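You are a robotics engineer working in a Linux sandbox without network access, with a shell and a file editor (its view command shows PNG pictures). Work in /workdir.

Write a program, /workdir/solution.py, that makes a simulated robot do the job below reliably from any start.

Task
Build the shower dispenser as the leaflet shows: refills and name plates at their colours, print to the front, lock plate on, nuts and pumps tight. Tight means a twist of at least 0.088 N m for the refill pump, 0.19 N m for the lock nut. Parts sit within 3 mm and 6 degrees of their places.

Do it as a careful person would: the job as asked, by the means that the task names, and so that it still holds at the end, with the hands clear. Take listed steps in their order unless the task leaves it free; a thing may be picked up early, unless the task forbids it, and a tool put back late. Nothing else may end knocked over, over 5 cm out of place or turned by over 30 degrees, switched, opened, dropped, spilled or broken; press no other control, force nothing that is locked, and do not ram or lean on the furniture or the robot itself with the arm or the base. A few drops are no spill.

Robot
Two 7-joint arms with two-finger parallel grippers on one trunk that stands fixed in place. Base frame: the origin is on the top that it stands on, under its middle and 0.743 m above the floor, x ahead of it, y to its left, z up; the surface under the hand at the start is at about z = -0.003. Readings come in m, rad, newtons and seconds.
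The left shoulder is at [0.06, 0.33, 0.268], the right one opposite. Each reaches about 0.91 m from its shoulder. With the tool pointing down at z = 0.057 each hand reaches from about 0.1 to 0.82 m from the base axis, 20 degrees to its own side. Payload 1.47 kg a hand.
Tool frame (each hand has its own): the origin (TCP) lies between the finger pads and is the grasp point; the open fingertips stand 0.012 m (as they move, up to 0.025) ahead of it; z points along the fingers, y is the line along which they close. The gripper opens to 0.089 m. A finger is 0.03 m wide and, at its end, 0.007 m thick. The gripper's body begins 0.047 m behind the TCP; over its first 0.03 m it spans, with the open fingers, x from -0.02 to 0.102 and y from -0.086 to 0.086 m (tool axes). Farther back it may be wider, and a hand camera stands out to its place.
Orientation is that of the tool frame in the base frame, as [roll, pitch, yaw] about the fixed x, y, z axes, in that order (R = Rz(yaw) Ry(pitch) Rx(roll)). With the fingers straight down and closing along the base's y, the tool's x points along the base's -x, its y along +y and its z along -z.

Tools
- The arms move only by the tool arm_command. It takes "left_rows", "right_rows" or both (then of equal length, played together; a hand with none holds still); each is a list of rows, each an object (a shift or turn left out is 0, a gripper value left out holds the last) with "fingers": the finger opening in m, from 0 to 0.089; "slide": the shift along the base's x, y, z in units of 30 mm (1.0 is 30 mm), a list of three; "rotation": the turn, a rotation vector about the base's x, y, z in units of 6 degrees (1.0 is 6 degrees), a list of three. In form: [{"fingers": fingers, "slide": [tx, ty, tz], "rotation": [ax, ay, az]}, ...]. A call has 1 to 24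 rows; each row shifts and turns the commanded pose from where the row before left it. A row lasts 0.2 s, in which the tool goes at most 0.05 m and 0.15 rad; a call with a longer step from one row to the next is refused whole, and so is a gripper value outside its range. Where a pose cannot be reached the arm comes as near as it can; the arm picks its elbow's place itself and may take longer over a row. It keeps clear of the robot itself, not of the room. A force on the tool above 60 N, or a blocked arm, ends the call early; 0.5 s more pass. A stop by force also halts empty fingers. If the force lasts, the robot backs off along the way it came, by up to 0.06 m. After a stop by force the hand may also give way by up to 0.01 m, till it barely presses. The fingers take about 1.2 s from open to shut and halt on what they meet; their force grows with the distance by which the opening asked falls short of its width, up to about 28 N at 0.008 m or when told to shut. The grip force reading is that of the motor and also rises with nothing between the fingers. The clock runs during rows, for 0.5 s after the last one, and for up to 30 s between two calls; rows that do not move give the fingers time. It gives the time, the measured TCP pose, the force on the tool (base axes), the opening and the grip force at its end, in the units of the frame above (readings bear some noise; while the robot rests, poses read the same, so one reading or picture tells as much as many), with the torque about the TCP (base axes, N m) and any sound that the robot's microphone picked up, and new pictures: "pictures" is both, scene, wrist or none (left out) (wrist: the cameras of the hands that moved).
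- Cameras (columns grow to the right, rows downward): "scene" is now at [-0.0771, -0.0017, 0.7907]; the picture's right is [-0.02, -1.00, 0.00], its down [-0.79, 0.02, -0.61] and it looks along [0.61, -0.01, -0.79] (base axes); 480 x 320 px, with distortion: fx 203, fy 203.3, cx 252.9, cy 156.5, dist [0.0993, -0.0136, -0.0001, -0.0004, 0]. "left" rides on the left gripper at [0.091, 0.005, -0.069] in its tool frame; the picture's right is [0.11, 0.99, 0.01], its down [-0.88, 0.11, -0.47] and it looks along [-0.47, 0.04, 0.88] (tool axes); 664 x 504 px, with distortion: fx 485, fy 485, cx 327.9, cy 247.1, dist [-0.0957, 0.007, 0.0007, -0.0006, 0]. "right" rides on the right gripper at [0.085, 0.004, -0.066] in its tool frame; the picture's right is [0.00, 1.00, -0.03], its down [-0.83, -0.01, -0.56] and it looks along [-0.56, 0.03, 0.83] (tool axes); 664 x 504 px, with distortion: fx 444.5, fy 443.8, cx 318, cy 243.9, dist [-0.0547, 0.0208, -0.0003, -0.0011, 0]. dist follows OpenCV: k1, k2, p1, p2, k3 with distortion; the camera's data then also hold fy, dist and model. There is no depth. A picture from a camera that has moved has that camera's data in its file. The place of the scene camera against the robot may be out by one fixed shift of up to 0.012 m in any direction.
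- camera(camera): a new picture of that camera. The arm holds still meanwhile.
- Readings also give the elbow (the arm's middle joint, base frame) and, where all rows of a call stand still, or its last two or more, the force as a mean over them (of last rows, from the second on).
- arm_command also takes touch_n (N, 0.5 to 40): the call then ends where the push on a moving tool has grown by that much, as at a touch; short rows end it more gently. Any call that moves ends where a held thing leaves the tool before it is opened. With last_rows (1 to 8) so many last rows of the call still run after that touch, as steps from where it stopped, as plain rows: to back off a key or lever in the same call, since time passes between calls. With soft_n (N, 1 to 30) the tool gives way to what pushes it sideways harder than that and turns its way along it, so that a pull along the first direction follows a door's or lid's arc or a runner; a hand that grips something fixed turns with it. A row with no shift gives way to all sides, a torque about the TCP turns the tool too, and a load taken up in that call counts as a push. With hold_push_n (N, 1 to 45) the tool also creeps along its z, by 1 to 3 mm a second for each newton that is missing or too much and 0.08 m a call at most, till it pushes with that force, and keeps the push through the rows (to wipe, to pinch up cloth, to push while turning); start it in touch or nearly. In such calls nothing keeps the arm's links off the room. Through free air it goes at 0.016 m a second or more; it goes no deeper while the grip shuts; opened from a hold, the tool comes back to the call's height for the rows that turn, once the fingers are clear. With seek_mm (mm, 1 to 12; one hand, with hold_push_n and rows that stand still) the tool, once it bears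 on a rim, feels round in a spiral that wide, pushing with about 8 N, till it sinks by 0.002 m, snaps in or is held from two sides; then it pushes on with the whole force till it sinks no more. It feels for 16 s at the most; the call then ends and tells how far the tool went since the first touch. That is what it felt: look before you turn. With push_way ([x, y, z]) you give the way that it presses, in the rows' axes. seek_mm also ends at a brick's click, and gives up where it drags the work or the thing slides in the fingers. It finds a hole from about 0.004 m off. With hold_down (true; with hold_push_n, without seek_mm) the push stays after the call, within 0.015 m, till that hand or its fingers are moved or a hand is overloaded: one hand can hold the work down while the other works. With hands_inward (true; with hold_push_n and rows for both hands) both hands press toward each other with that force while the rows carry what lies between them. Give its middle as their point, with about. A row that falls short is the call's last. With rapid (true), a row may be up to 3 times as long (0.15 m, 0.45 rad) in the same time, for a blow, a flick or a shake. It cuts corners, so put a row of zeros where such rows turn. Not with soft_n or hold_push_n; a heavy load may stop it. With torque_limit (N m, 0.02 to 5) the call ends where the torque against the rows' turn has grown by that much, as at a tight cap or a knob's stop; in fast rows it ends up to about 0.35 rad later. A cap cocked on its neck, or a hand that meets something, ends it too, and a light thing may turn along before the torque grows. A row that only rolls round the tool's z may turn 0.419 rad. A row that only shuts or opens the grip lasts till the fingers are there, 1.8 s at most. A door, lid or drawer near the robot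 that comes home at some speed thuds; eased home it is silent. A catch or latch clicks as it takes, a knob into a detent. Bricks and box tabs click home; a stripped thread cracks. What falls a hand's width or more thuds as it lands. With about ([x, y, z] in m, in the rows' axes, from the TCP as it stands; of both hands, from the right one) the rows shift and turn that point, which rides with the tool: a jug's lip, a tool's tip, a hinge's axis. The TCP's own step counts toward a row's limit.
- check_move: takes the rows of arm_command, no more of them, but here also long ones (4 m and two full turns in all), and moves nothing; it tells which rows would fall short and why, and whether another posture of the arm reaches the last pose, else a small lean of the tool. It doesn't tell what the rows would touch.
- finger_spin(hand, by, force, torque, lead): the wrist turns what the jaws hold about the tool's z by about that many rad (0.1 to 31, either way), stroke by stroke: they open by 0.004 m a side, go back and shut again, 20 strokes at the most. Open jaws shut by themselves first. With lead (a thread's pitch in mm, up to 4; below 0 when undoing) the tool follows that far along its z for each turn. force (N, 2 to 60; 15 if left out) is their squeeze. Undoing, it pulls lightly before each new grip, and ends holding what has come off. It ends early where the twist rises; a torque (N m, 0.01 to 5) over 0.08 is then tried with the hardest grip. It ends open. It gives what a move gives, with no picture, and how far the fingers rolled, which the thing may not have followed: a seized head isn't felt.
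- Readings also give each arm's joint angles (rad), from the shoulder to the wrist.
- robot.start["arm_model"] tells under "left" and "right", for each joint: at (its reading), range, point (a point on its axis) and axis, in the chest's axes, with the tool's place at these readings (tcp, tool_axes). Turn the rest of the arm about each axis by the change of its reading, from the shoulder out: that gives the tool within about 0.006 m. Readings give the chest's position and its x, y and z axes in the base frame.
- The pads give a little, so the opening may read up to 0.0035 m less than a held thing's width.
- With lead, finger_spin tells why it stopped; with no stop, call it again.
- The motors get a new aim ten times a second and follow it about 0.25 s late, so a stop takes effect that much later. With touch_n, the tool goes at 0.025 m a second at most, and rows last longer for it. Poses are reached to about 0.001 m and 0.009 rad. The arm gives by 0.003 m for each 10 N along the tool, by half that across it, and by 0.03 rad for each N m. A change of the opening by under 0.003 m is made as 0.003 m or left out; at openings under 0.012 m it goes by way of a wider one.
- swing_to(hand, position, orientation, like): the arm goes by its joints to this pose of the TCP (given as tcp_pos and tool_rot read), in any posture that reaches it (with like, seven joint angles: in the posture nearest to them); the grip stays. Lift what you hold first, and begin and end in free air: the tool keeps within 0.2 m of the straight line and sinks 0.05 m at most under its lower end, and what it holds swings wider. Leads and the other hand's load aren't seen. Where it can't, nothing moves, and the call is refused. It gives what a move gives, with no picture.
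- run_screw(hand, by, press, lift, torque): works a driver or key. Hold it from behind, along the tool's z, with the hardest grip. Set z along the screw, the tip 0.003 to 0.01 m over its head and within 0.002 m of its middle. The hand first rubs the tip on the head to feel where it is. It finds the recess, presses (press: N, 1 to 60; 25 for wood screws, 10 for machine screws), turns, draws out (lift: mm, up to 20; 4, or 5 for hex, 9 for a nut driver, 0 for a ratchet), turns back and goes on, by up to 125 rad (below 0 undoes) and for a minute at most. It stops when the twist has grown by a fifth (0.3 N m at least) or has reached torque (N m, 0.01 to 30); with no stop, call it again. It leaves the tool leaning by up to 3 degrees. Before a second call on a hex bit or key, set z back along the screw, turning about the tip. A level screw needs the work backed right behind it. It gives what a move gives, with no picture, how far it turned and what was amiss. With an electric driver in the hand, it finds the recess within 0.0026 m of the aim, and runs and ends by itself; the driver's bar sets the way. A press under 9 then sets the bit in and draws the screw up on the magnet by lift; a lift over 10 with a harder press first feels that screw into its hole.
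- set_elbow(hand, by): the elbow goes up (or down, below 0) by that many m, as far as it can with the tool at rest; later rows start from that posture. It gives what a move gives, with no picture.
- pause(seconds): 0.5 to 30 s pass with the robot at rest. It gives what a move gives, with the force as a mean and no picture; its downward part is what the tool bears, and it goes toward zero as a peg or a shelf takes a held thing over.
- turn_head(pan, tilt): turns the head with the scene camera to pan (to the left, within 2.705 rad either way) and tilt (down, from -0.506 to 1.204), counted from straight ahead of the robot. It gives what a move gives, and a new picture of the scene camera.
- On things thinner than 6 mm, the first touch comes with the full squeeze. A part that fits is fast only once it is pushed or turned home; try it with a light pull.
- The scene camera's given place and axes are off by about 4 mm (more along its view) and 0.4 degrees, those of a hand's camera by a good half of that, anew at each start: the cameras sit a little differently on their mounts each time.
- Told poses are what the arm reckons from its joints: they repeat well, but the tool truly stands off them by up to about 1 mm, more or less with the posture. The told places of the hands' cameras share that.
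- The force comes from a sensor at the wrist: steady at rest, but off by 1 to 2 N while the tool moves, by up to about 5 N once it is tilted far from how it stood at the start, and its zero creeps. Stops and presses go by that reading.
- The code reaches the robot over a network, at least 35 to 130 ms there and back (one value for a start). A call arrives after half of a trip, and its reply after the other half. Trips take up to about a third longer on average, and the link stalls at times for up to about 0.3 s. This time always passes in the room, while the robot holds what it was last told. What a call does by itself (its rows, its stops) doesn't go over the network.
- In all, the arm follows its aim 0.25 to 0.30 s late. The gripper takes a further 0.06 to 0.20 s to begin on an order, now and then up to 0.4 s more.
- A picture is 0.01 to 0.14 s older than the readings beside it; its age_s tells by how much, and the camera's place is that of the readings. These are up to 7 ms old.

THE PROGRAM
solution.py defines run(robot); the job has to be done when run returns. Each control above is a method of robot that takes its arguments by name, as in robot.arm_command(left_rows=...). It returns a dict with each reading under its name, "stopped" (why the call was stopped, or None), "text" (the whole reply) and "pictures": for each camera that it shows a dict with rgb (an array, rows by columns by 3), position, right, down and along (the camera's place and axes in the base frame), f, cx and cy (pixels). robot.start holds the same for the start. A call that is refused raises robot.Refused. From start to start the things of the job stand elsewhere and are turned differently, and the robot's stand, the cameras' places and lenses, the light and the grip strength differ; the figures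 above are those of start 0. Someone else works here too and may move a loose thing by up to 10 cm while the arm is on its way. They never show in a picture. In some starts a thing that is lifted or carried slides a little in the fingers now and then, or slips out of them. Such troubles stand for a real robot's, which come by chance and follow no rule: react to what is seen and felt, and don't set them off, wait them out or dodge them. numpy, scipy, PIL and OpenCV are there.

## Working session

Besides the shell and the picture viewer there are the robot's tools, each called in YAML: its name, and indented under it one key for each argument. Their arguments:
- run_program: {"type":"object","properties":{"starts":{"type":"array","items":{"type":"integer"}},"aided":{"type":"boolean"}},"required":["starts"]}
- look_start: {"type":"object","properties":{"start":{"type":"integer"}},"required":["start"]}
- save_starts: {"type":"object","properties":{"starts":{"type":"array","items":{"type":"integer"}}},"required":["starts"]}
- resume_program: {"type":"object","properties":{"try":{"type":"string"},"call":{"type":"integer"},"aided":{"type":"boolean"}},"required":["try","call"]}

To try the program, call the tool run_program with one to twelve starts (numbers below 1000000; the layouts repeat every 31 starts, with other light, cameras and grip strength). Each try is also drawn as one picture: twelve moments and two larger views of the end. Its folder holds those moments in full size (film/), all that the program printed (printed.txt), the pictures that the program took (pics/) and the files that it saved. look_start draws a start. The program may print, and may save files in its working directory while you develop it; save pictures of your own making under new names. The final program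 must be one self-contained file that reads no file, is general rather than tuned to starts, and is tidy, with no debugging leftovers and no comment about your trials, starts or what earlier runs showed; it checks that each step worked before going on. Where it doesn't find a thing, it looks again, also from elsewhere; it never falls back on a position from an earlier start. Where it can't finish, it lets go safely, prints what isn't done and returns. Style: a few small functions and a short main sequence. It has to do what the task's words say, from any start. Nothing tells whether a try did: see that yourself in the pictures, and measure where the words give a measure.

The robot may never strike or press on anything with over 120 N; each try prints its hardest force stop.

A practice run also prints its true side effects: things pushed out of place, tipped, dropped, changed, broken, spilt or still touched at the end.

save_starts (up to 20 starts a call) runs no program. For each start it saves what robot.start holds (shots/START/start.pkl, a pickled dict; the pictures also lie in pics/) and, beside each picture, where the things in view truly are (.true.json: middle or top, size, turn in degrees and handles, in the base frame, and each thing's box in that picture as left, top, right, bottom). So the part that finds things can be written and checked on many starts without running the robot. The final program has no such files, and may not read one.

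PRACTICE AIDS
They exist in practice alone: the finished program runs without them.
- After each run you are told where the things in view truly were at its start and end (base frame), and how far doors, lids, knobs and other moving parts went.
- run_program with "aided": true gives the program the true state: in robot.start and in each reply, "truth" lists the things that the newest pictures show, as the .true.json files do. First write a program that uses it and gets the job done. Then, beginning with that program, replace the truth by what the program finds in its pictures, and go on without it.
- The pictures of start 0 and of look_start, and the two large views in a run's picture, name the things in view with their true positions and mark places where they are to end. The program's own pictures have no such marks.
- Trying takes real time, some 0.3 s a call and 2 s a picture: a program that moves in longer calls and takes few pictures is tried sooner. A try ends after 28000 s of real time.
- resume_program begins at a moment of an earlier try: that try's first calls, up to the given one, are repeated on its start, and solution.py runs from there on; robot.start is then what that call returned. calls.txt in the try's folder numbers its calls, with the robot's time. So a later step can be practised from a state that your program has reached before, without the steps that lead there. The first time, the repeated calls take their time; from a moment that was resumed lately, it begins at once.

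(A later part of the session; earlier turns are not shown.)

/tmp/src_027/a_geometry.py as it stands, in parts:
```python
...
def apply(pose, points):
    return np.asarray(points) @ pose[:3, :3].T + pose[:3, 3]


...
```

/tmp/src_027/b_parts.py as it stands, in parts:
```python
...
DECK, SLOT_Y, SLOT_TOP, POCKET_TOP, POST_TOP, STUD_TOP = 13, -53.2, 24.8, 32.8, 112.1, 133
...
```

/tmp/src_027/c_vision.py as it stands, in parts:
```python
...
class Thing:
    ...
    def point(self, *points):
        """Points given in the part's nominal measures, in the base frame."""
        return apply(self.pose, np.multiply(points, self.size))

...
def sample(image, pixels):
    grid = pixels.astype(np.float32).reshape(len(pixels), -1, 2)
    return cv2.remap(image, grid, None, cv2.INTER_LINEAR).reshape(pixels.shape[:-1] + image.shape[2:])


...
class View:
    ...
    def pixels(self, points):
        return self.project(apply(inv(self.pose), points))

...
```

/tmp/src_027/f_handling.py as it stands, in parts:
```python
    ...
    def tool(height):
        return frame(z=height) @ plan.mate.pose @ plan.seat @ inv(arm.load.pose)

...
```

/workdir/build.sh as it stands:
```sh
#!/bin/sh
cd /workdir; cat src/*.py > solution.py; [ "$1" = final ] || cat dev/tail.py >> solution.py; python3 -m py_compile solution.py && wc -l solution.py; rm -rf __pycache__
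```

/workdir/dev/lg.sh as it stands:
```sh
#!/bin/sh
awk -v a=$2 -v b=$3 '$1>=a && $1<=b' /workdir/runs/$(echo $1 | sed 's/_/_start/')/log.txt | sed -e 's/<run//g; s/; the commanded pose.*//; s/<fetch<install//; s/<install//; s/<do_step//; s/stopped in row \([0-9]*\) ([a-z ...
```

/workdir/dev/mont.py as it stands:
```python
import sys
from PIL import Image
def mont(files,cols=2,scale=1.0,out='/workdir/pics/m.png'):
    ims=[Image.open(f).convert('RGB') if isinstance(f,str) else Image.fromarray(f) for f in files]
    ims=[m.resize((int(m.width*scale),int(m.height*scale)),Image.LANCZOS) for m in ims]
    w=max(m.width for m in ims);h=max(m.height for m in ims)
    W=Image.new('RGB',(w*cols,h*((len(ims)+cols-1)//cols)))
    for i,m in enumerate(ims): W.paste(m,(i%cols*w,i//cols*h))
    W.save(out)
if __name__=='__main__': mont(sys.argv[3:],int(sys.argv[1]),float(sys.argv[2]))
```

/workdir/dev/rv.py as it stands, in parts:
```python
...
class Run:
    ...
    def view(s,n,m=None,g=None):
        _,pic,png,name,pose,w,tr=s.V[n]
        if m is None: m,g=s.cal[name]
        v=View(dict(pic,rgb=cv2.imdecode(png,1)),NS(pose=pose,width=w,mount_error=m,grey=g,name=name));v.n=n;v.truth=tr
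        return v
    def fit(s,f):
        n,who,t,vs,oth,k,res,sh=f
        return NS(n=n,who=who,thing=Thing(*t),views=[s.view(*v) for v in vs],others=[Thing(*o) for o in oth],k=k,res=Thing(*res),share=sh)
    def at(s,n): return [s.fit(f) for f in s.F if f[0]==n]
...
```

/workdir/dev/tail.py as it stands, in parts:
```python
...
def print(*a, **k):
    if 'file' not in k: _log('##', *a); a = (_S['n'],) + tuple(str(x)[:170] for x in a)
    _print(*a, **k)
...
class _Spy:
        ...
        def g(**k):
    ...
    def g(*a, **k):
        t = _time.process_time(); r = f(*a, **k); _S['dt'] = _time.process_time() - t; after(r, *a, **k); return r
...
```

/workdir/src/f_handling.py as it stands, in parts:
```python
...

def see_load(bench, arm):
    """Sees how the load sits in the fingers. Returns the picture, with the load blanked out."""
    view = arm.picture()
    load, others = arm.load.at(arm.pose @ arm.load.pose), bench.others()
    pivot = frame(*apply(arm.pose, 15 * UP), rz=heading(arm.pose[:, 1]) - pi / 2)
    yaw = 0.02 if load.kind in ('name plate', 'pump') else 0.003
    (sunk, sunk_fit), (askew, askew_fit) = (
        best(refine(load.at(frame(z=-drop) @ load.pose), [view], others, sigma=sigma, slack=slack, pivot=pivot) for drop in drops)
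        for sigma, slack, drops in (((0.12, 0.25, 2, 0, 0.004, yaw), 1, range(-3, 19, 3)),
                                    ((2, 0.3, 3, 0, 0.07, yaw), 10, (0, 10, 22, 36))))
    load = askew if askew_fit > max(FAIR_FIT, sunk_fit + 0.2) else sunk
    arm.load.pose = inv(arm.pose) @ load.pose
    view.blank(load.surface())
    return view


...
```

View /workdir/pics/m.png

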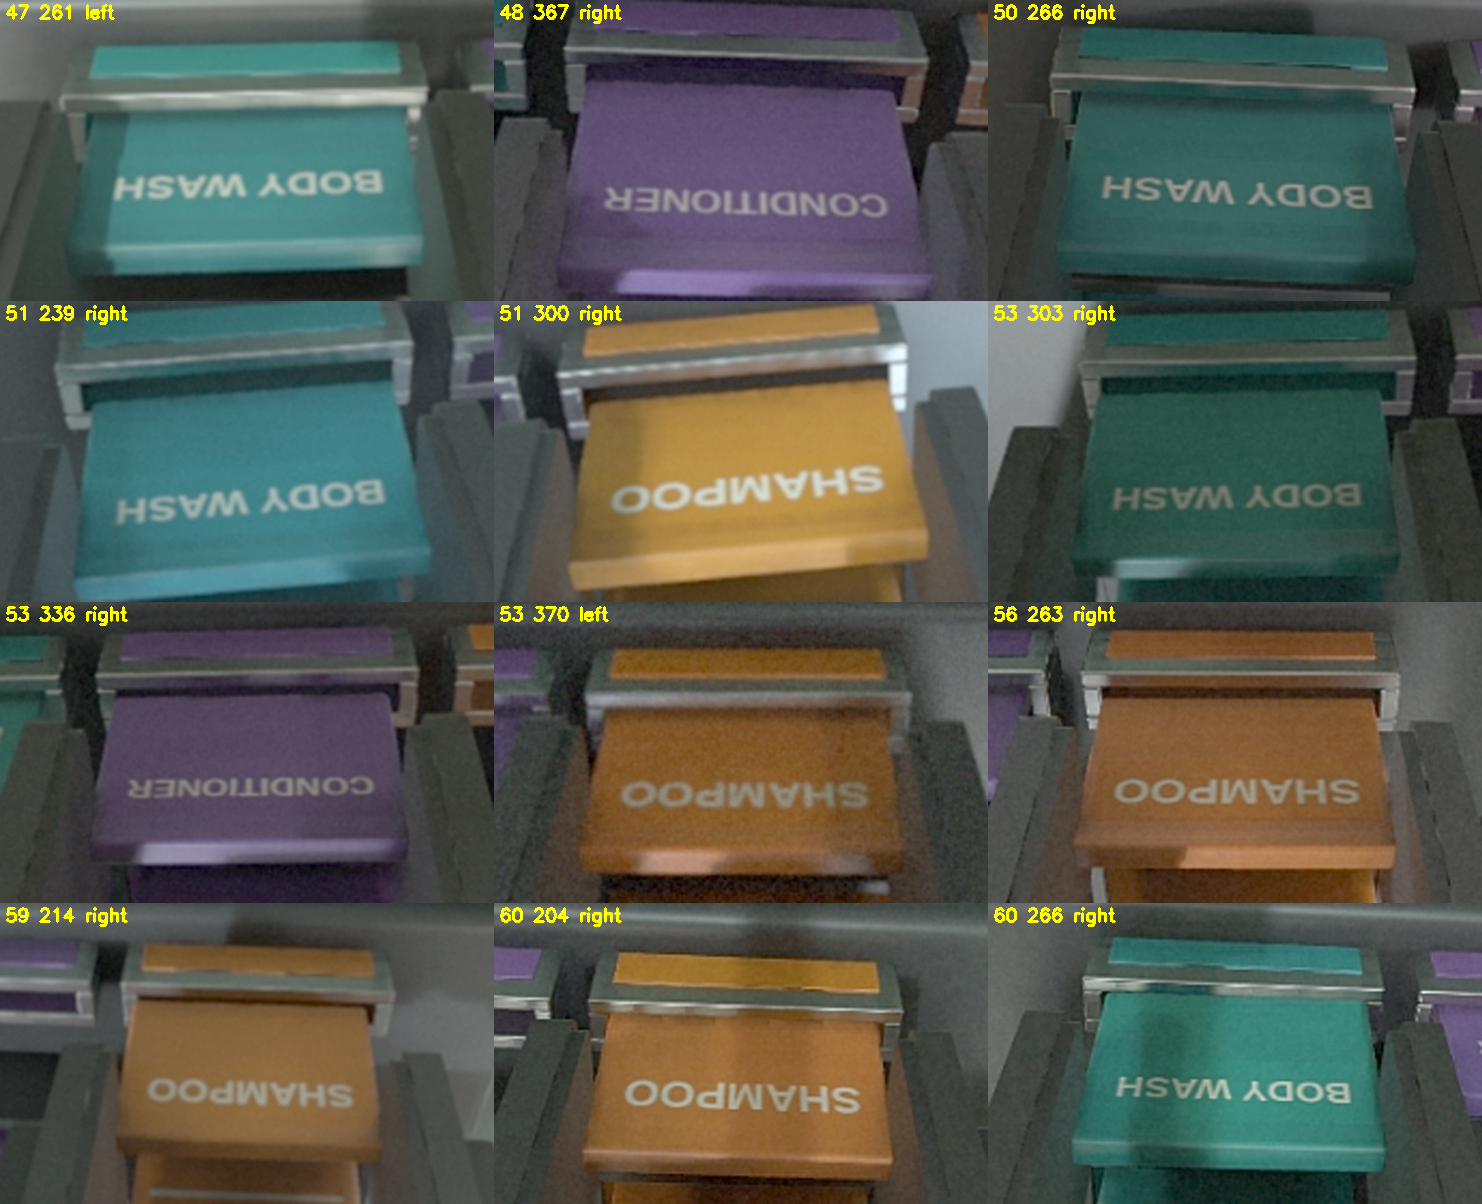

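```bash
cd /workdir/dev && cat > t25.py <<'E'
from rv import *
ims=[]
for name,n in [('61',235),('48',367),('61',202),('51',239),('51',300),('53',303),('53',336),('56',263),('59',214),('60',266)]:
    R=Run('028_'+name);v=R.view(n)
    st=R.fit([f for f in R.F if f[0]<n and f[2][0]=='stand'][-1]);S=st.res
    L=[R.fit(f) for f in R.F if f[0]==st.n and f[1].startswith('see_load')][:8];l=max(L,key=lambda f:f.share)
    load=l.res.at(v.tool@inv(l.views[0].tool)@l.res.pose)
    p=apply(inv(S.pose),load.place)/S.size;x0=56*round(p[0]/56)
    K=9;g=np.moveaxis(np.mgrid[-12:12:1/K,-28:28:1/K],0,-1)
    P=np.dstack([g[...,1]+x0,g[...,0]+SLOT_Y,0*g[...,0]+SLOT_TOP])
    im=sample(v.lens['rgb'],v.pixels(apply(S.pose,P*S.size)));im=(255*(im/255)**0.6).astype(np.uint8)
    def px(x,y): return int((x+28)*K),int((y+12)*K)
    for y in (-6,-2.95,2.95,6):
        for x in range(-26,27,4): cv2.circle(im,px(x,y),1,(255,0,0),-1)
    for x in (-25.15,-22.15,22.15,25.15):
        for y in range(-6,7,2): cv2.circle(im,px(x,y),1,(255,0,0),-1)
    for x in np.linspace(-21.4,21.4,12):
        q=apply(inv(S.pose),load.point([x,-2.2,0]))[0]/S.size;cv2.circle(im,px(q[0]-x0,q[1]-SLOT_Y),1,(0,255,0),-1)
    cv2.putText(im,f'{name} {n} z{p[2]-SLOT_TOP:.1f}',(5,18),0,0.6,(255,255,0),2);ims.append(im)
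mont(ims,3)
E
python3 t25.py
```

```text
(no output)
```

View /workdir/pics/m.png

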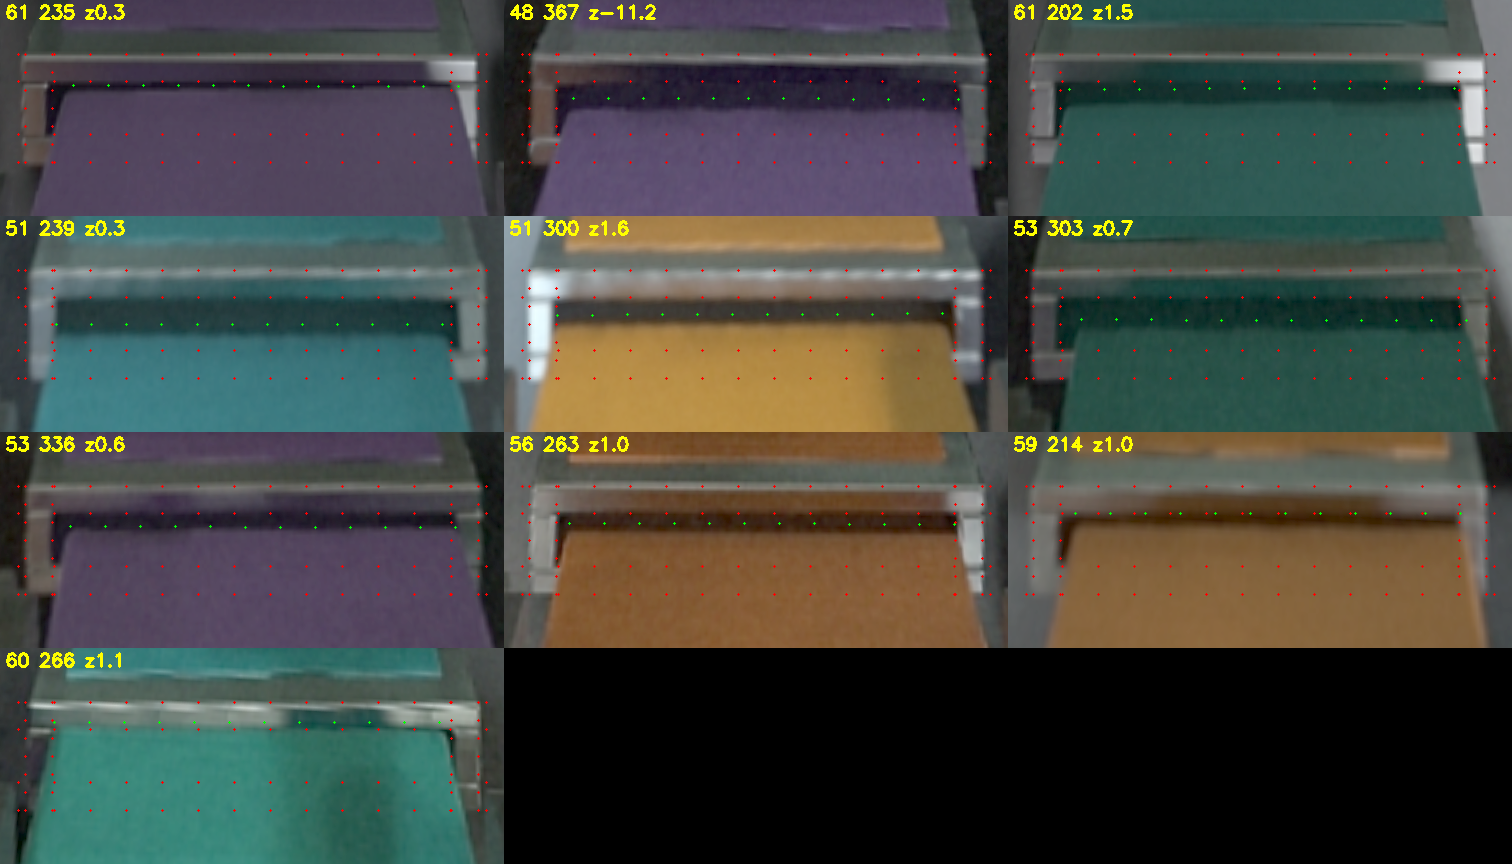

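```bash
cd /workdir/dev && cat > t26.py <<'E'
from rv import *
from collections import defaultdict
G=defaultdict(list)
for d in sorted(glob.glob('/workdir/runs/'+sys.argv[1]+'_*')):
    R=Run(d)
    for f in R.F:
        if f[1].startswith('pick'):
            T=R.V[f[0]][4];dd=T[:3,:3].T@(f[6][1]-f[2][1])[:3,3]
            G[f[2][0]].append([dd[0],dd[1],np.degrees(np.arccos(min(1,f[2][1][2,2]))),np.degrees(f[2][1][:3,2]@T[:3,0]),f[2][1][2,3]-[o for o in f[4] if o[0]=='stand'][0][1][2,3]])
    print(d[-7:],np.round(G['name plate'][-3:],1).tolist())
for k,v in G.items(): print(k,len(v),np.median(v,0),np.percentile(v,84,0)-np.percentile(v,16,0))
E
python3 t26.py 028
```

```text
start44 [[-1.3, 1.0, 0.0, -5.6, 3.9], [0.2, 1.3, 0.0, 0.1, 4.3], [-0.1, 1.2, 0.0, -0.0, 4.0]]
start46 [[0.2, -0.1, 0.0, -5.7, 4.1], [-0.1, 0.1, 0.0, 0.0, 4.0], [-0.2, -0.1, 0.0, 0.1, 3.9]]
start47 [[-0.0, -0.1, 0.0, -5.6, 3.7], [0.7, -0.0, 0.0, 0.1, 3.8], [-0.2, 0.6, 0.0, 0.1, 3.6]]
start48 [[0.1, -0.1, 90.0, -32.2, 6.4], [0.1, -0.0, 90.0, -32.5, 6.5], [0.3, -0.3, 90.0, -32.2, 6.0]]
start50 [[-0.6, -0.3, 0.0, -5.6, 3.8], [-0.6, 0.0, 0.0, 0.1, 3.9], [-0.3, -0.3, 0.0, -0.0, 4.0]]
start51 [[-0.2, -0.3, 90.0, -32.5, 6.1], [-0.2, -0.3, 90.0, -32.4, 5.9], [0.0, -0.2, 0.2, 0.1, 0.3]]
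start53 [[0.5, 0.3, 0.0, -5.7, 22.6], [0.0, -0.5, 0.0, -0.1, 3.8], [1.0, 0.2, 0.0, 0.2, 4.1]]
start56 [[1.5, 0.6, 0.0, -5.8, 4.0], [-0.1, -0.1, 0.0, 0.1, 3.5], [0.4, -0.1, 0.0, 0.0, 4.2]]
start59 [[0.7, -0.4, 0.0, -5.7, 4.1], [0.5, -0.5, 0.0, 0.2, 3.7], [0.3, -0.6, 0.0, -0.1, 3.7]]
start60 [[0.9, -0.5, 0.0, -5.7, 3.8], [0.1, -0.1, 0.0, -0.2, 3.8], [-0.2, -0.3, 0.0, 0.1, 3.9]]
start61 [[-0.2, -0.3, 0.0, 0.1, 3.9], [-1.0, -0.8, 0.0, -5.9, 3.0], [-0.4, 1.1, 0.0, 0.1, 3.8]]
start73 [[0.2, 0.1, 0.0, -0.1, 4.1], [0.3, -0.1, 0.0, 0.2, 4.2], [0.4, 0.1, 0.0, -0.1, 4.4]]
refill 39 [ 0.3   0.02  0.   -0.    4.03] [0.82 0.87 0.   0.23 0.39]
name plate 48 [ 0.05 -0.11  0.   -5.61  3.98] [ 0.88  0.91 90.   32.41  2.4 ]
lock plate 12 [-0.21  0.22  0.    0.06 14.89] [0.89 0.46 0.   0.23 2.43]
nut 31 [-0.09 -0.11  0.   -0.11  3.74] [ 1.34  1.09  0.   11.58  1.46]
pump 21 [ 0.09 -0.03  0.   -0.06 56.92] [0.59 0.45 0.   0.25 5.19]
```

```bash
cd /workdir/dev && cat > t26.py <<'E'
from rv import *
from collections import defaultdict
from itertools import groupby
G=defaultdict(list)
for d in sorted(glob.glob('/workdir/runs/'+sys.argv[1]+'_*')):
    R=Run(d);last=None;o=defaultdict(list)
    for (n,who),F in groupby(R.F,lambda f:(f[0],f[1].split('<')[0])):
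        F=list(F)
        if who=='see_load' and last=='pick':
            base=F[1][2][1];b=max(F[:8],key=lambda f:f[7]);dz=(b[6][1]-base)[2,3]
            o[b[2][0]].append(round(float(dz),1));G[b[2][0]].append(dz)
        last=who
    print(d[-7:],list(o.values()))
for k,v in G.items(): print(k,len(v),np.percentile(v,[5,16,50,84,95]))
E
python3 t26.py 028
```

```text
start44 [[-0.4, -0.2, -5.6], [0.4, -2.3, 0.0], [-3.2], [-2.9, -0.5], [-0.2, -0.4, 1.5]]
start46 [[-5.1, -6.2, 0.4], [0.1, -0.1, 0.4], [0.6], [-0.4, -5.7, 0.1, 0.9, 0.9]]
start47 [[0.5, 0.6, 0.4], [0.2, 0.0, -0.3], [-0.2], [-0.1, -0.3], [-0.1, 0.7, 0.0]]
start48 [[0.2, 0.6, 0.5], [-6.6, 0.3, 0.2, -2.7, 0.6, 1.4, 1.0, 1.3, 0.9]]
start50 [[-0.2, 0.1, -0.1], [0.3, 0.2, -0.4], [0.3], [-0.7, 1.6, 1.1, 0.2, 0.7, 0.8]]
start51 [[0.9, -11.3, 0.2], [0.5, 0.0, 0.6, -0.3, 0.7, 0.6, 0.7, 0.4, 0.2], [-0.0], [-0.1, -0.3]]
start53 [[0.5, 0.0, -0.0], [0.3, -0.1, -0.4, 0.0], [0.4], [-0.0, 4.5]]
start56 [[-0.1, 0.0, 0.8], [0.4, 0.6, 0.2], [-0.1], [0.1, -0.1], [0.0, 0.6, 0.6, -0.0, 0.7, 0.7]]
start59 [[-0.2, 0.5, 0.1], [-2.9, -0.7, -0.1], [-3.9], [0.9, 0.1]]
start60 [[-1.6, 0.1, 0.9], [0.2, 0.3, -0.3], [0.8], [0.1, -0.5], [0.2, 0.2, 0.6]]
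start61 [[0.8, 0.1, 0.9], [1.5, 0.9]]
start73 [[-0.1, 0.4, 0.7], [0.5, 0.0, 0.0], [-4.3], [-0.1, -1.5, -0.4], [-0.1, 0.7, 0.3, 0.6, -0.2, -0.2]]
refill 36 [-5.76 -0.28  0.15  0.67  0.86]
name plate 48 [-2.55 -0.3   0.21  0.65  1.21]
lock plate 10 [-4.12 -3.57 -0.07  0.5   0.71]
nut 28 [-2.4  -0.49 -0.05  0.91  1.43]
pump 21 [-0.2  -0.15  0.18  0.69  0.71]
```

```bash
cd /workdir && dev/lg.sh 028_48 432 452 330 | grep -v "see_load\|grip<"; dev/lg.sh 028_51 385 406 330 | grep "REFUSED\|swing\|PLAN\|RELAY"
```

```text
432 893 swing<fly<travel r [401.9 -275.6 220.7] y179.9 F [0.2, -0.9, 0.2] T 0.0 w69.6 [0.7 -0.5 -0.5 2.5 -0.3 1.1 -2.8] 
436 899 swing<fly<travel r [661.8 -276.1 220.1] y0.1 F [0.2, -0.9, 0.2] T 0.01 w88.8 [0.1 0.5 -0. 1.4 0. 1.2 0.1] 
438 900 FIT inspect purple name plate 0.91 [548.1 -275.2 -0.3] [91.8 89.9] d [-0. 0.6 1.2] [-0. 0. -5.]
438 900 RELAY (array([548. , -276. , -6.8]), array([-45., 0.])) dt1.6
438 900 PLAN ('right', 'purple name plate', array([-90. , 34.4]), [(array([12. , 69.7]), '-0.1'), (array([12. , 69.7]), '-2.2')]) dt1.6
439 905 swing<fly<travel r [518.6 -277.8 220.2] y-2.5 F [0.4, -0.6, -0.1] T 0.08 w88.8 [-0. -0.2 0.2 2.9 0.1 -0.5 0.1] 
441 914 move<descend<pick r [518.5 -277.1 38.1] y-2.5 F [0.4, -0.5, -0.2] T 0.06 w69.6 
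443 915 FIT pick purple name plate 0.83 [549. -275.1 -0.3] [91.4 89.9] d [0.9 0.1 0. ] [-0. -0. -0.4]
445 918 pick r [519.7 -277.6 23.8] y-3.0 F [0.1, -0.5, 0.0] T 0.06 w51.4 
447 922 move<fly<travel r [519.1 -277.2 224.6] y-3.3 F [0.1, -0.7, -0.2] T 0.07 w45.9 
448 922 REFUSED swing_to {'hand': 'right', 'position': [(0.5305033950179536), (-0.2934966049820464), (0.22485804276780458)], 'orientation': [(3.1415926535897927), (0.6000000000000001), (-2.3561944901923453)], 'like': [(-0.16549799523148362), 0.2, 0, 1.8, 0, 1, (2.1906964949608616)]} it found no way there; nothing moved
448 922 SETBACK call<swing<fly it found no way there; nothing moved
449 923 swing<fly<travel r [519.4 -277.3 223.3] y-3.3 F [0.2, -0.5, -0.2] T 0.06 w45.9 [-0.1 -0.2 0.2 2.9 0.1 -0.5 0.1] 
452 933 move<descend<set_down r [519.5 -277. 31.7] y-3.7 F [0.0, -0.9, -0.3] T 0.1 w45.9 
389 787 swing<fly<travel r [331.3 -250.6 220.3] y179.9 F [0.6, 0.1, 0.3] T 0.0 w67.6 [0.7 -0.7 -0.4 2.6 -0.3 1.2 -2.6] 
393 794 swing<fly<travel r [591.3 -251.6 220.4] y-0.1 F [0.5, 0.1, 0.3] T 0.0 w88.9 [0.2 0.2 -0.1 1.8 0. 1.1 0.1] 
395 795 RELAY (array([476. , -252. , -3.6]), array([-45., 0.])) dt2.3
395 795 PLAN ('right', 'orange name plate', array([-90. , 34.4]), [(array([12. , 67.4]), '-0.4'), (array([12. , 67.4]), '-2.2')]) dt2.3
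396 800 swing<fly<travel r [470.9 -241.2 220.2] y-0.1 F [0.4, 0.0, 0.2] T -0.01 w88.9 [-0.3 -0.4 0.7 3. 0.4 -0.4 0.1] 
405 819 REFUSED swing_to {'hand': 'right', 'position': [(0.4582924694880547), (-0.26970753051194535), (0.22480597350732942)], 'orientation': [(3.1415926535897927), (0.6000000000000001), (-2.3561944901923453)], 'like': [(-0.1271994657017885), 0.2, 0, 1.8, 0, 1, (2.2289950244905565)]} it found no way there; nothing moved
405 819 SETBACK call<swing<fly it found no way there; nothing moved
406 821 swing<fly<travel r [470.3 -240.4 222.8] y0.1 F [0.4, 0.0, 0.7] T -0.01 w43.7 [-0.3 -0.5 0.7 3. 0.4 -0.4 0.1] 
```

```bash
cd /workdir && cat > solution.py <<'E'
import numpy as np
np.set_printoptions(precision=2,suppress=True)
def run(robot):
    s=robot.start
    if s['right_width']<0.047 and s['right_tcp_pos'][0]>0.5:
        start=dict(hand='right',position=s['right_tcp_pos'],orientation=s['right_tool_rot'],like=s['right_joint angles'])
        goal=dict(hand='right',position=[0.5305,-0.2935,0.2249],orientation=[3.1416,0.6,-2.356]);like=[-0.165,0.2,0,1.8,0,1,2.19]
        home=dict(hand='right',position=[0.28,-0.372,0.56],orientation=[3.1416,0,-0.8],like=[-0.2,0.2,0,1.8,0,1,0.6])
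        def go(name,**k):
            try: r=robot.swing_to(**k);print(name,np.array(r['right_joint angles']),r['stopped'])
            except robot.Refused as e: print(name,e)
        print([j['range'] for j in s['arm_model']['right']['joints']] if 'arm_model' in s else '')
        go('nolike',**goal);go('back',**start);go('home',**home);go('goal',**goal,like=like);go('back',**start)
        go('higher',**dict(goal,position=[0.5305,-0.2935,0.33]),like=like)
    else:
        print(s['left_tcp_pos'])
        for rows in ([{}],[{'slide':[0,0,0]}],[{'slide':[0,0,0.0001]}],[{'slide':[0,0,0.01]}],[{'rotation':[0,0,0.1]}]):
            print(rows,robot.arm_command(left_rows=rows,touch_n=5)['left_tcp_pos'])
E
```

```text
(no output)
```

resume_program:
  try: "028_start48"
  call: 447

```text
start 48: the program crashed; ended at 922 s after 0 calls; force stops 0; side effects: triple plate1 is still touched; picture: runs/029_start48/film.png
truly, at the start (base frame, m): dispenser stand middle [0.494, -0.009, 0.064], turned -3.0 degrees; shampoo refill middle [0.64, -0.299, 0.06], turned -65.0 degrees; shampoo plate middle [0.625, -0.166, 0.014], turned 94.0 degrees; conditioner refill middle [0.451, -0.279, 0.06], turned 15.0 degrees; conditioner plate middle [0.441, -0.163, 0.014], turned 91.0 degrees; body wash refill middle [0.532, -0.301, 0.06], turned -28.0 degrees; body wash plate middle [0.527, -0.186, 0.014], turned -75.0 degrees; lock plate middle [0.541, 0.344, 0.012], turned 179.0 degrees; lock nut middle [0.566, 0.26, 0.005], turned 154.0 degrees; lock nut middle [0.468, 0.271, 0.005], turned -176.0 degrees; refill pump middle [0.626, 0.212, 0.049], turned 87.0 degrees; refill pump middle [0.537, 0.217, 0.049], turned 87.0 degrees; refill pump middle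 [0.448, 0.221, 0.049], turned 65.0 degrees; shower dispenser leaflet middle [0.24, 0.074, 0.126], turned 81.0 degrees; bottle tray middle [0.549, -0.229, 0.0], turned 93.0 degrees; pump tray middle [0.536, 0.28, 0.03], turned 87.0 degrees
truly, at the end (base frame, m): dispenser stand middle [0.494, -0.01, 0.064], turned -3.0 degrees; shampoo refill middle [0.435, 0.009, 0.07], turned -4.0 degrees; shampoo plate middle [0.625, -0.166, 0.014], turned 94.0 degrees; conditioner refill middle [0.494, 0.005, 0.07], turned -3.0 degrees; conditioner plate middle [0.532, -0.276, 0.2], turned 92.0 degrees; body wash refill middle [0.554, 0.001, 0.07], turned -4.0 degrees; body wash plate middle [0.557, -0.042, 0.019], turned -3.0 degrees; lock plate middle [0.541, 0.344, 0.012], turned 179.0 degrees; lock nut middle [0.566, 0.26, 0.005], turned 154.0 degrees; lock nut middle [0.468, 0.271, 0.005], turned -176.0 degrees; refill pump middle [0.626, 0.212, 0.049], turned 87.0 degrees; refill pump middle [0.537, 0.217, 0.049], turned 87.0 degrees; refill pump middle [0.448, 0.221, 0.049], turned 65.0 degrees; bottle tray middle [0.549, -0.229, 0.0], turned 93.0 degrees; yellow t-shirt middle [0.351, -0.47, 0.025], its own corners (two of the hem, then the upper outer ends) [[0.349, -0.391, -0.006], [0.355, -0.463, -0.006], [0.251, -0.516, -0.006], [0.43, -0.418, -0.006]], the middle of its top edge [0.326, -0.553, -0.002], 20% lying open
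Traceback (most recent call last):
  File "solution.py", line 12, in run
    print([j['range'] for j in s['arm_model']['right']['joints']] if 'arm_model' in s else '')
                               ~~~~~~~~~~~~~~~~~~~~~~~^^^^^^^^^^
KeyError: 'joints'
```

resume_program:
  try: "028_start73"
  call: 629

```text
start 73: the program ran to its end; ended at 1234 s after 5 calls; force stops 0; side effects: the hand isn't clear of triple pump2; picture: runs/030_start73/film.png
truly, at the start (base frame, m): dispenser stand middle [0.585, 0.028, 0.07], turned 168.0 degrees; shampoo refill middle [0.608, -0.31, 0.065], turned -1.0 degrees; shampoo plate middle [0.537, -0.226, 0.02], turned -85.0 degrees; conditioner refill middle [0.441, -0.326, 0.065], turned -29.0 degrees; conditioner plate middle [0.446, -0.214, 0.02], turned 102.0 degrees; body wash refill middle [0.524, -0.307, 0.065], turned -49.0 degrees; body wash plate middle [0.613, -0.212, 0.02], turned -102.0 degrees; lock plate middle [0.583, 0.32, 0.018], turned -28.0 degrees; lock nut middle [0.615, 0.237, 0.011], turned 99.0 degrees; lock nut middle [0.55, 0.244, 0.011], turned 4.0 degrees; refill pump middle [0.66, 0.175, 0.054], turned 101.0 degrees; refill pump middle [0.572, 0.188, 0.054], turned 81.0 degrees; refill pump middle [0.484, 0.201, 0.054], turned 53.0 degrees; bottle tray middle [0.548, -0.256, 0.006], turned 89.0 degrees; yellow t-shirt middle [0.353, -0.482, 0.031], its own corners (two of the hem, then the upper outer ends) [[0.351, -0.402, 0.0], [0.357, -0.475, 0.0], [0.253, -0.527, 0.0], [0.432, -0.429, 0.0]], the middle of its top edge [0.328, -0.564, 0.004], 20% lying open; shower dispenser leaflet middle [0.226, -0.061, 0.131], turned 87.0 degrees
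truly, at the end (base frame, m): dispenser stand middle [0.585, 0.028, 0.07], turned 167.0 degrees; shampoo refill middle [0.639, 0.0, 0.076], turned 167.0 degrees; shampoo plate middle [0.652, 0.056, 0.03], turned 168.0 degrees; conditioner refill middle [0.582, 0.014, 0.076], turned 168.0 degrees; conditioner plate middle [0.594, 0.069, 0.03], turned 168.0 degrees; body wash refill middle [0.524, 0.027, 0.076], turned 167.0 degrees; body wash plate middle [0.535, 0.081, 0.03], turned 167.0 degrees; lock plate middle [0.581, 0.013, 0.12], turned -13.0 degrees; lock nut middle [0.682, -0.008, 0.131], turned 10.0 degrees; lock nut middle [0.481, 0.036, 0.131], turned 0.0 degrees; refill pump middle [0.66, 0.175, 0.054], turned 101.0 degrees; refill pump middle [0.572, 0.188, 0.054], turned 81.0 degrees; refill pump middle [0.641, -0.002, 0.123], turned 52.0 degrees; pump tray middle [0.578, 0.251, 0.035], turned 81.0 degrees; bottle tray middle [0.548, -0.256, 0.006], turned 89.0 degrees; shower dispenser leaflet middle [0.226, -0.061, 0.131], turned 87.0 degrees
[0.6383, 0.001, 0.1823]
[{}] [0.6383, 0.0011, 0.1823]
[{'slide': [0, 0, 0]}] [0.6383, 0.0011, 0.1822]
[{'slide': [0, 0, 0.0001]}] [0.6383, 0.001, 0.1822]
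[{'slide': [0, 0, 0.01]}] [0.6397, -0.0007, 0.1803]
[{'rotation': [0, 0, 0.1]}] [0.6395, -0.0008, 0.1802]
```

```bash
cd /workdir && sed -i "/\['range'\]/d" solution.py && head -16 solution.py && cat dev/kin.py && python3 -c "
import pickle;s=pickle.load(open('shots/0/start.pkl','rb'));print(s['arm_model']['right'])"
```

```text
import numpy as np
np.set_printoptions(precision=2,suppress=True)
def run(robot):
    s=robot.start
    if s['right_width']<0.047 and s['right_tcp_pos'][0]>0.5:
        start=dict(hand='right',position=s['right_tcp_pos'],orientation=s['right_tool_rot'],like=s['right_joint angles'])
        goal=dict(hand='right',position=[0.5305,-0.2935,0.2249],orientation=[3.1416,0.6,-2.356]);like=[-0.165,0.2,0,1.8,0,1,2.19]
        home=dict(hand='right',position=[0.28,-0.372,0.56],orientation=[3.1416,0,-0.8],like=[-0.2,0.2,0,1.8,0,1,0.6])
        def go(name,**k):
            try: r=robot.swing_to(**k);print(name,np.array(r['right_joint angles']),r['stopped'])
            except robot.Refused as e: print(name,e)
        go('nolike',**goal);go('back',**start);go('home',**home);go('goal',**goal,like=like);go('back',**start)
        go('higher',**dict(goal,position=[0.5305,-0.2935,0.33]),like=like)
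    else:
        print(s['left_tcp_pos'])
        for rows in ([{}],[{'slide':[0,0,0]}],[{'slide':[0,0,0.0001]}],[{'slide':[0,0,0.01]}],[{'rotation':[0,0,0.1]}]):
import numpy as np,pickle
from scipy.spatial.transform import Rotation as Rot
from scipy.optimize import least_squares
M=pickle.load(open('/workdir/shots/0/start.pkl','rb'))['arm_model']
def fk(h,q):
    m=M[h];R=np.eye(3);p=np.zeros(3)
    for a,pt,ax,x in zip(m['at'],m['point'],m['axis'],q):
        r=Rot.from_rotvec(np.array(ax)*(x-a)).as_matrix(); p=p+R@(pt-r@pt);R=R@r
    return p+R@m['tcp']+[0,0,.2681],R@np.array(m['tool_axes']).T
def planar(h,r,z):
    def f(x):
        p,R=fk(h,[0,x[0],0,x[1],0,x[2],0]);return [p[0]-.06-r,p[2]-z,R[0,2]]
    s=least_squares(f,[0.2,1.8,1.0]);x=s.x
    return np.array([0,x[0],0,x[1],0,x[2],0]),s.cost
if __name__=='__main__':
  for a,b in (((.3,.27),(.66,.27)),((.4,.27),(.6,.27)),((.3,.35),(.7,.17)),((.25,.3),(.5,.2)),((.3,.05),(.7,.05))):
    qa,ca=planar('left',*a);qb,cb=planar('left',*b)
    print(qa.round(2),qb.round(2),round(cb,7),[fk('left',qa+(qb-qa)*t)[0][[0,2]].round(3).tolist() for t in np.linspace(0,1,5)])
{'at': [1.55177, -0.71419, -0.87703, 2.10434, -0.52814, 1.54741, -2.31378], 'range': [[-3.05433, 3.05433], [-2.02458, 2.05949], [-3.05433, 3.05433], [-0.05236, 3.15905], [-3.05433, 3.05433], [-1.65806, 3.10669], [-3.05433, 3.05433]], 'point': [[0.06, -0.33, 0.0], [0.06, -0.33, 0.0], [0.0563, -0.5219, 0.2214], [0.0972, -0.4973, 0.2434], [0.3586, -0.2703, 0.3022], [0.3586, -0.2703, 0.3022], [0.41, -0.2144, 0.2052]], 'axis': [[0.0, 0.0, 1.0], [-0.9998, 0.0191, 0.0], [-0.0125, -0.6549, 0.7556], [-0.6282, 0.593, 0.5036], [0.6761, 0.7364, -0.0237], [-0.7366, 0.6763, -0.0003], [-0.0001, -0.0005, -1.0]], 'slides': [False, False, False, False, False, False, False], 'tcp':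 [0.41, -0.2145, 0.0554], 'tool_axes': [[-1.0, -0.0001, 0.0001], [-0.0001, 1.0, -0.0005], [-0.0001, -0.0005, -1.0]]}
```

resume_program:
  try: "028_start48"
  call: 447

```text
start 48: the program ran to its end; ended at 939 s after 6 calls; force stops 0; side effects: triple plate1 is still touched; picture: runs/031_start48/film.png
truly, at the start (base frame, m): dispenser stand middle [0.494, -0.009, 0.064], turned -3.0 degrees; shampoo refill middle [0.64, -0.299, 0.06], turned -65.0 degrees; shampoo plate middle [0.625, -0.166, 0.014], turned 94.0 degrees; conditioner refill middle [0.451, -0.279, 0.06], turned 15.0 degrees; conditioner plate middle [0.441, -0.163, 0.014], turned 91.0 degrees; body wash refill middle [0.532, -0.301, 0.06], turned -28.0 degrees; body wash plate middle [0.527, -0.186, 0.014], turned -75.0 degrees; lock plate middle [0.541, 0.344, 0.012], turned 179.0 degrees; lock nut middle [0.566, 0.26, 0.005], turned 154.0 degrees; lock nut middle [0.468, 0.271, 0.005], turned -176.0 degrees; refill pump middle [0.626, 0.212, 0.049], turned 87.0 degrees; refill pump middle [0.537, 0.217, 0.049], turned 87.0 degrees; refill pump middle [0.448, 0.221, 0.049], turned 65.0 degrees; shower dispenser leaflet middle [0.24, 0.074, 0.126], turned 81.0 degrees; bottle tray middle [0.549, -0.229, 0.0], turned 93.0 degrees; pump tray middle [0.536, 0.28, 0.03], turned 87.0 degrees
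truly, at the end (base frame, m): dispenser stand middle [0.494, -0.01, 0.064], turned -3.0 degrees; shampoo refill middle [0.435, 0.009, 0.07], turned -4.0 degrees; shampoo plate middle [0.625, -0.166, 0.014], turned 94.0 degrees; conditioner refill middle [0.494, 0.005, 0.07], turned -3.0 degrees; conditioner plate middle [0.549, -0.276, 0.317], turned -45.0 degrees; body wash refill middle [0.554, 0.001, 0.07], turned -4.0 degrees; body wash plate middle [0.557, -0.042, 0.019], turned -3.0 degrees; lock plate middle [0.541, 0.344, 0.012], turned 179.0 degrees; lock nut middle [0.566, 0.26, 0.005], turned 154.0 degrees; lock nut middle [0.468, 0.271, 0.005], turned -176.0 degrees; refill pump middle [0.626, 0.212, 0.049], turned 87.0 degrees; refill pump middle [0.537, 0.217, 0.049], turned 87.0 degrees; refill pump middle [0.448, 0.221, 0.049], turned 65.0 degrees; bottle tray middle [0.549, -0.229, 0.0], turned 93.0 degrees; yellow t-shirt middle [0.351, -0.47, 0.025], its own corners (two of the hem, then the upper outer ends) [[0.349, -0.391, -0.006], [0.355, -0.463, -0.006], [0.251, -0.516, -0.006], [0.43, -0.418, -0.006]], the middle of its top edge [0.326, -0.553, -0.002], 20% lying open
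nolike [-1.28 -0.48  1.09  2.37  1.18  1.    1.49] None
back [-0.06 -0.23  0.23  2.88  0.09 -0.48  0.08] None
home [-0.23 -0.49  0.02  1.47  0.01  2.17  0.6 ] None
goal [ 0.38 -0.23 -0.41  2.44  0.64  0.58  1.84] None
back it found no way there; nothing moved
higher [ 0.13 -0.32 -0.19  2.24  0.5   0.87  2.02] None
```

```bash
cd /workdir && ./build.sh && grep "SETBACK\|DONE\|DEFER\|RELAY" runs/028_start53/log.txt | cut -c1-110 | sed -n 8,26p; dev/lg.sh 028_53 400 412 170 | grep -v "grip<look"
```

```text
1325 solution.py
373 748 DONE orange name plate
402 802 DONE lock plate
415 837 SETBACK confirm<pick<run the brass nut is not where it was expected
527 1061 DONE brass nut
543 1098 SETBACK pick<run<run something is in the way to the brass nut
592 1196 SETBACK insert<run<run the brass nut does not go into its seat
597 1201 SETBACK confirm<sight_stand<take_aim the stand is not where it was expected
601 1204 SETBACK confirm<sight_stand<take_aim the stand is not where it was expected
606 1217 SETBACK move<descend<set_down stopped in row 8 (right hand): the force on the tool changed by as much
612 1230 SETBACK move<descend<set_down stopped in row 8 (right hand): the force on the tool changed by as much
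618 1244 SETBACK move<descend<set_down stopped in row 8 (right hand): the force on the tool changed by as much
665 1368 SETBACK confirm<inspect<run the brass nut is not where it was expected
700 1460 SETBACK confirm<inspect<run the brass nut is not where it was expected
735 1554 SETBACK confirm<inspect<run the brass nut is not where it was expected
770 1643 SETBACK confirm<inspect<run the brass nut is not where it was expected
400 802 grip<let_go<insert l [487.8 -56.9 122.9] y168.8 F [0.8, -1.0, 0.1] T 0.01 w61.5 
402 802 FIT check_seat lock plate 0.91 [487. -56.9 100. ] [169. 0.] d [-0.1 0.1 -0.5] [0. 0. 0.1]
402 802 DONE lock plate
403 809 move<fly<travel l [487.7 -56.5 220.2] y168.8 F [0.5, -0.8, 0.1] T 0.0 w61.5 
404 814 swing<fly<travel l [460. 372.6 220.3] y90.0 F [0.9, -1.0, -0.2] T 0.01 w61.5 [-0.2 -0.2 0.1 2.3 0. 1.1 1.4] 
408 820 swing<fly<travel l [460.7 112.2 220.7] y-89.8 F [0.7, -1.1, 0.1] T 0.0 w88.4 [0.3 -0. 0.2 2.1 0. 1.1 -1.1] 
410 821 FIT inspect brass nut 0.72 [460.6 242.9 -1.7] [0.1 0. ] d [0.1 0.5 0.5] [0. 0. 0.]
410 821 PLAN ('left', 'brass nut', array([30., 0.]), [(array([12. , 48.6]), '0.7'), (array([12. , 48.6]), '0.5')]) dt0.0
411 827 swing<fly<travel l [460.6 242.7 220.4] y30.1 F [0.8, -1.1, 0.1] T 0.01 w88.4 [0.1 -0.2 0.1 2.3 0. 1.1 0.7] 
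412 828 grip<pick l [460.6 242.7 220.3] y30.1 F [0.8, -1.1, 0.2] T 0.0 w48.3 
```

```bash
cd /workdir && grep "SETBACK" runs/028_start60/log.txt | cut -c1-110 | head -2; dev/lg.sh 028_60 735 756 130 | cut -d' ' -f1,3-; dev/lg.sh 028_59 426 433 150;  dev/lg.sh 028_51 808 814 150
```

```text
749 1347 SETBACK move<unscrew<fasten stopped in row 1 (left hand): the force on the tool changed by as much as
810 1476 SETBACK move<descend<insert stopped in row 2 (left hand): the force on the tool changed by as much as
735 roll<unscrew<fasten l [519.1 -91.1 162.3] y106.3 F [5.2, -1.4, 0.4] T -0.02 w31.4 
736 grip<wind_up<unscrew l [516.7 -91.2 160.6] y106.3 F [1.4, -0.1, -0.1] T -0.01 w47.7 
737 move<wind_up<unscrew l [514.6 -92. 162.7] y106.3 F [1.4, -0.2, 0.1] T -0.01 w47.7 
738 roll<wind_up<unscrew l [514. -92.3 163.4] y-73.8 F [1.6, -0.6, 0.1] T -0.01 w47.7 
739 grip<unscrew<fasten l [518.4 -89. 163.8] y-73.3 F [7.2, 0.3, 0.2] T 0.0 w31.4 
740 roll<unscrew<fasten l [513.2 -93.5 164.8] y105.8 F [-0.7, -1.7, 2.7] T -0.02 w30.4 
741 grip<wind_up<unscrew l [514.3 -91.7 162.6] y106.3 F [1.3, -0.2, 0.2] T -0.01 w46.7 
742 roll<wind_up<unscrew l [514.4 -91.8 162.7] y-74.0 F [1.3, -0.3, -0.2] T 0.0 w46.7 
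743 grip<unscrew<fasten l [513.1 -92.9 163.4] y-74.2 F [-1.1, -0.5, 1.0] T -0.01 w30.4 
744 roll<unscrew<fasten l [516.4 -92.2 163.8] y106.2 F [4.7, -3.2, 0.2] T 0.0 w30.4 
745 grip<wind_up<unscrew l [516.5 -92.2 163.8] y106.4 F [1.3, -0.4, 0.1] T -0.01 w46.7 
746 move<wind_up<unscrew l [512.2 -91.4 161.9] y105.9 F [1.4, -0.4, 0.3] T 0.0 w46.7 
747 roll<wind_up<unscrew l [511.4 -91.6 161.3] y-74.2 F [1.0, -0.4, 0.2] T -0.01 w46.7 
748 grip<unscrew<fasten l [517.4 -88.3 163. ] y-73.7 F [9.2, 0.6, 0.2] T 0.03 w31.4 
749 move<unscrew<fasten l [514.7 -88.2 163. ] y-73.9 F [-2.2, 2.2, 1.0] T -0.05 w31.4 STOP1 touch
749 SETBACK move<unscrew<fasten STOP1 touch
750 move<fly<travel l [515.7 -88.7 286.7] y-73.8 F [1.2, -0.2, -0.3] T 0.0 w30.7 
751 swing<fly<travel l [517. -88.6 286.9] y-73.9 F [1.2, -0.1, -0.3] T -0.02 w30.7 [0.7 0.5 0. 1.2 -0. 1.4 -0.5] 
752 move<fly<travel l [517. -88.3 286.7] y-73.8 F [1.2, -0.4, -0.2] T -0.01 w30.7 
754 FIT see_load<set_down<free_hands pump 0.21 [520.1 -88.4 241.9] [-148.8 0.2] d [0.3 0.1 1.2] [0. 0. 0.2]
754 FIT see_load<set_down<free_hands pump 0.16 [521. -93.4 238.5] [-149.1 8.3] d [1.1 -4.9 4.8] [-7.8 -2.3 -0. ]
755 move<descend<set_down l [517.3 -88.3 172.9] y-73.8 F [1.4, -0.2, 0.0] T 0.0 w30.7 
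756 set_down<free_hands l [517.5 -88.4 172.6] y-73.8 F [1.3, -0.1, 0.5] T 0.0 w30.7 STOP3 touch
426 889 move<fly<travel l [428. -191.8 220.5] y50.8 F [0.2, -0.4, -0.5] T 0.0 w48.8 
427 892 swing<fly<travel l [427.9 -191.6 219.5] y-54.2 F [0.2, -0.5, -0.6] T -0.01 w48.8 [0.9 0.6 0.1 1.2 -0. 1.3 0. ] 
428 893 grip<screw<fasten l [427.9 -191.6 219.6] y-54.1 F [0.3, -0.7, -0.6] T 0.0 w36.8 
429 897 move<descend<screw l [428.7 -191.6 134.5] y-54.1 F [0.2, -0.5, 2.0] T 0.0 w36.8 
430 898 grip<wind_up<screw l [428.2 -191.3 134.7] y-54.1 F [0.4, 0.0, 2.0] T 0.0 w30.8 
431 899 move<wind_up<screw l [428.3 -191.9 134.5] y-54.2 F [-0.1, -0.2, 0.8] T 0.0 w30.8 STOP1 touch
431 899 SETBACK move<wind_up<screw STOP1 touch
432 900 grip<screw<fasten l [428.5 -190.9 134.5] y-54.1 F [-0.2, -0.7, 0.4] T 0.0 w36.8 
432 900 ## Once more, as STOP1 touch
433 902 move<fly<travel l [428.5 -190.8 219.9] y-54.1 F [0.0, -0.3, -0.7] T -0.01 w36.8 
808 1730 move<wind_up<screw l [506.9 172.5 143. ] y-168.4 F [-0.1, -0.1, 0.5] T 0.03 w32.3 
809 1733 roll<wind_up<screw l [507.7 171.7 143.1] y117.2 F [0.0, 0.1, 1.0] T 0.03 w32.3 
810 1734 grip<screw<fasten l [507.3 172.5 142.8] y116.7 F [0.0, 0.1, 0.9] T 0.02 w26.2 
811 1744 roll<screw<fasten l [506.8 172.2 142.2] y-156.9 F [1.3, -0.6, -1.5] T 0.01 w26.2 
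812 1744 roll<screw<fasten l [506.8 172.3 142.2] y-168.5 F [0.9, -0.3, -2.1] T 0.05 w26.2 
813 1745 grip<wind_up<screw l [508.3 171.8 145.5] y-168.4 F [0.3, -0.2, 2.7] T 0.03 w32.3 
814 1746 move<wind_up<screw l [507.6 172.1 144.7] y-168.4 F [-0.3, 0.5, 0.6] T 0.02 w32.3 STOP1 touch
814 1746 SETBACK move<wind_up<screw STOP1 touch
```

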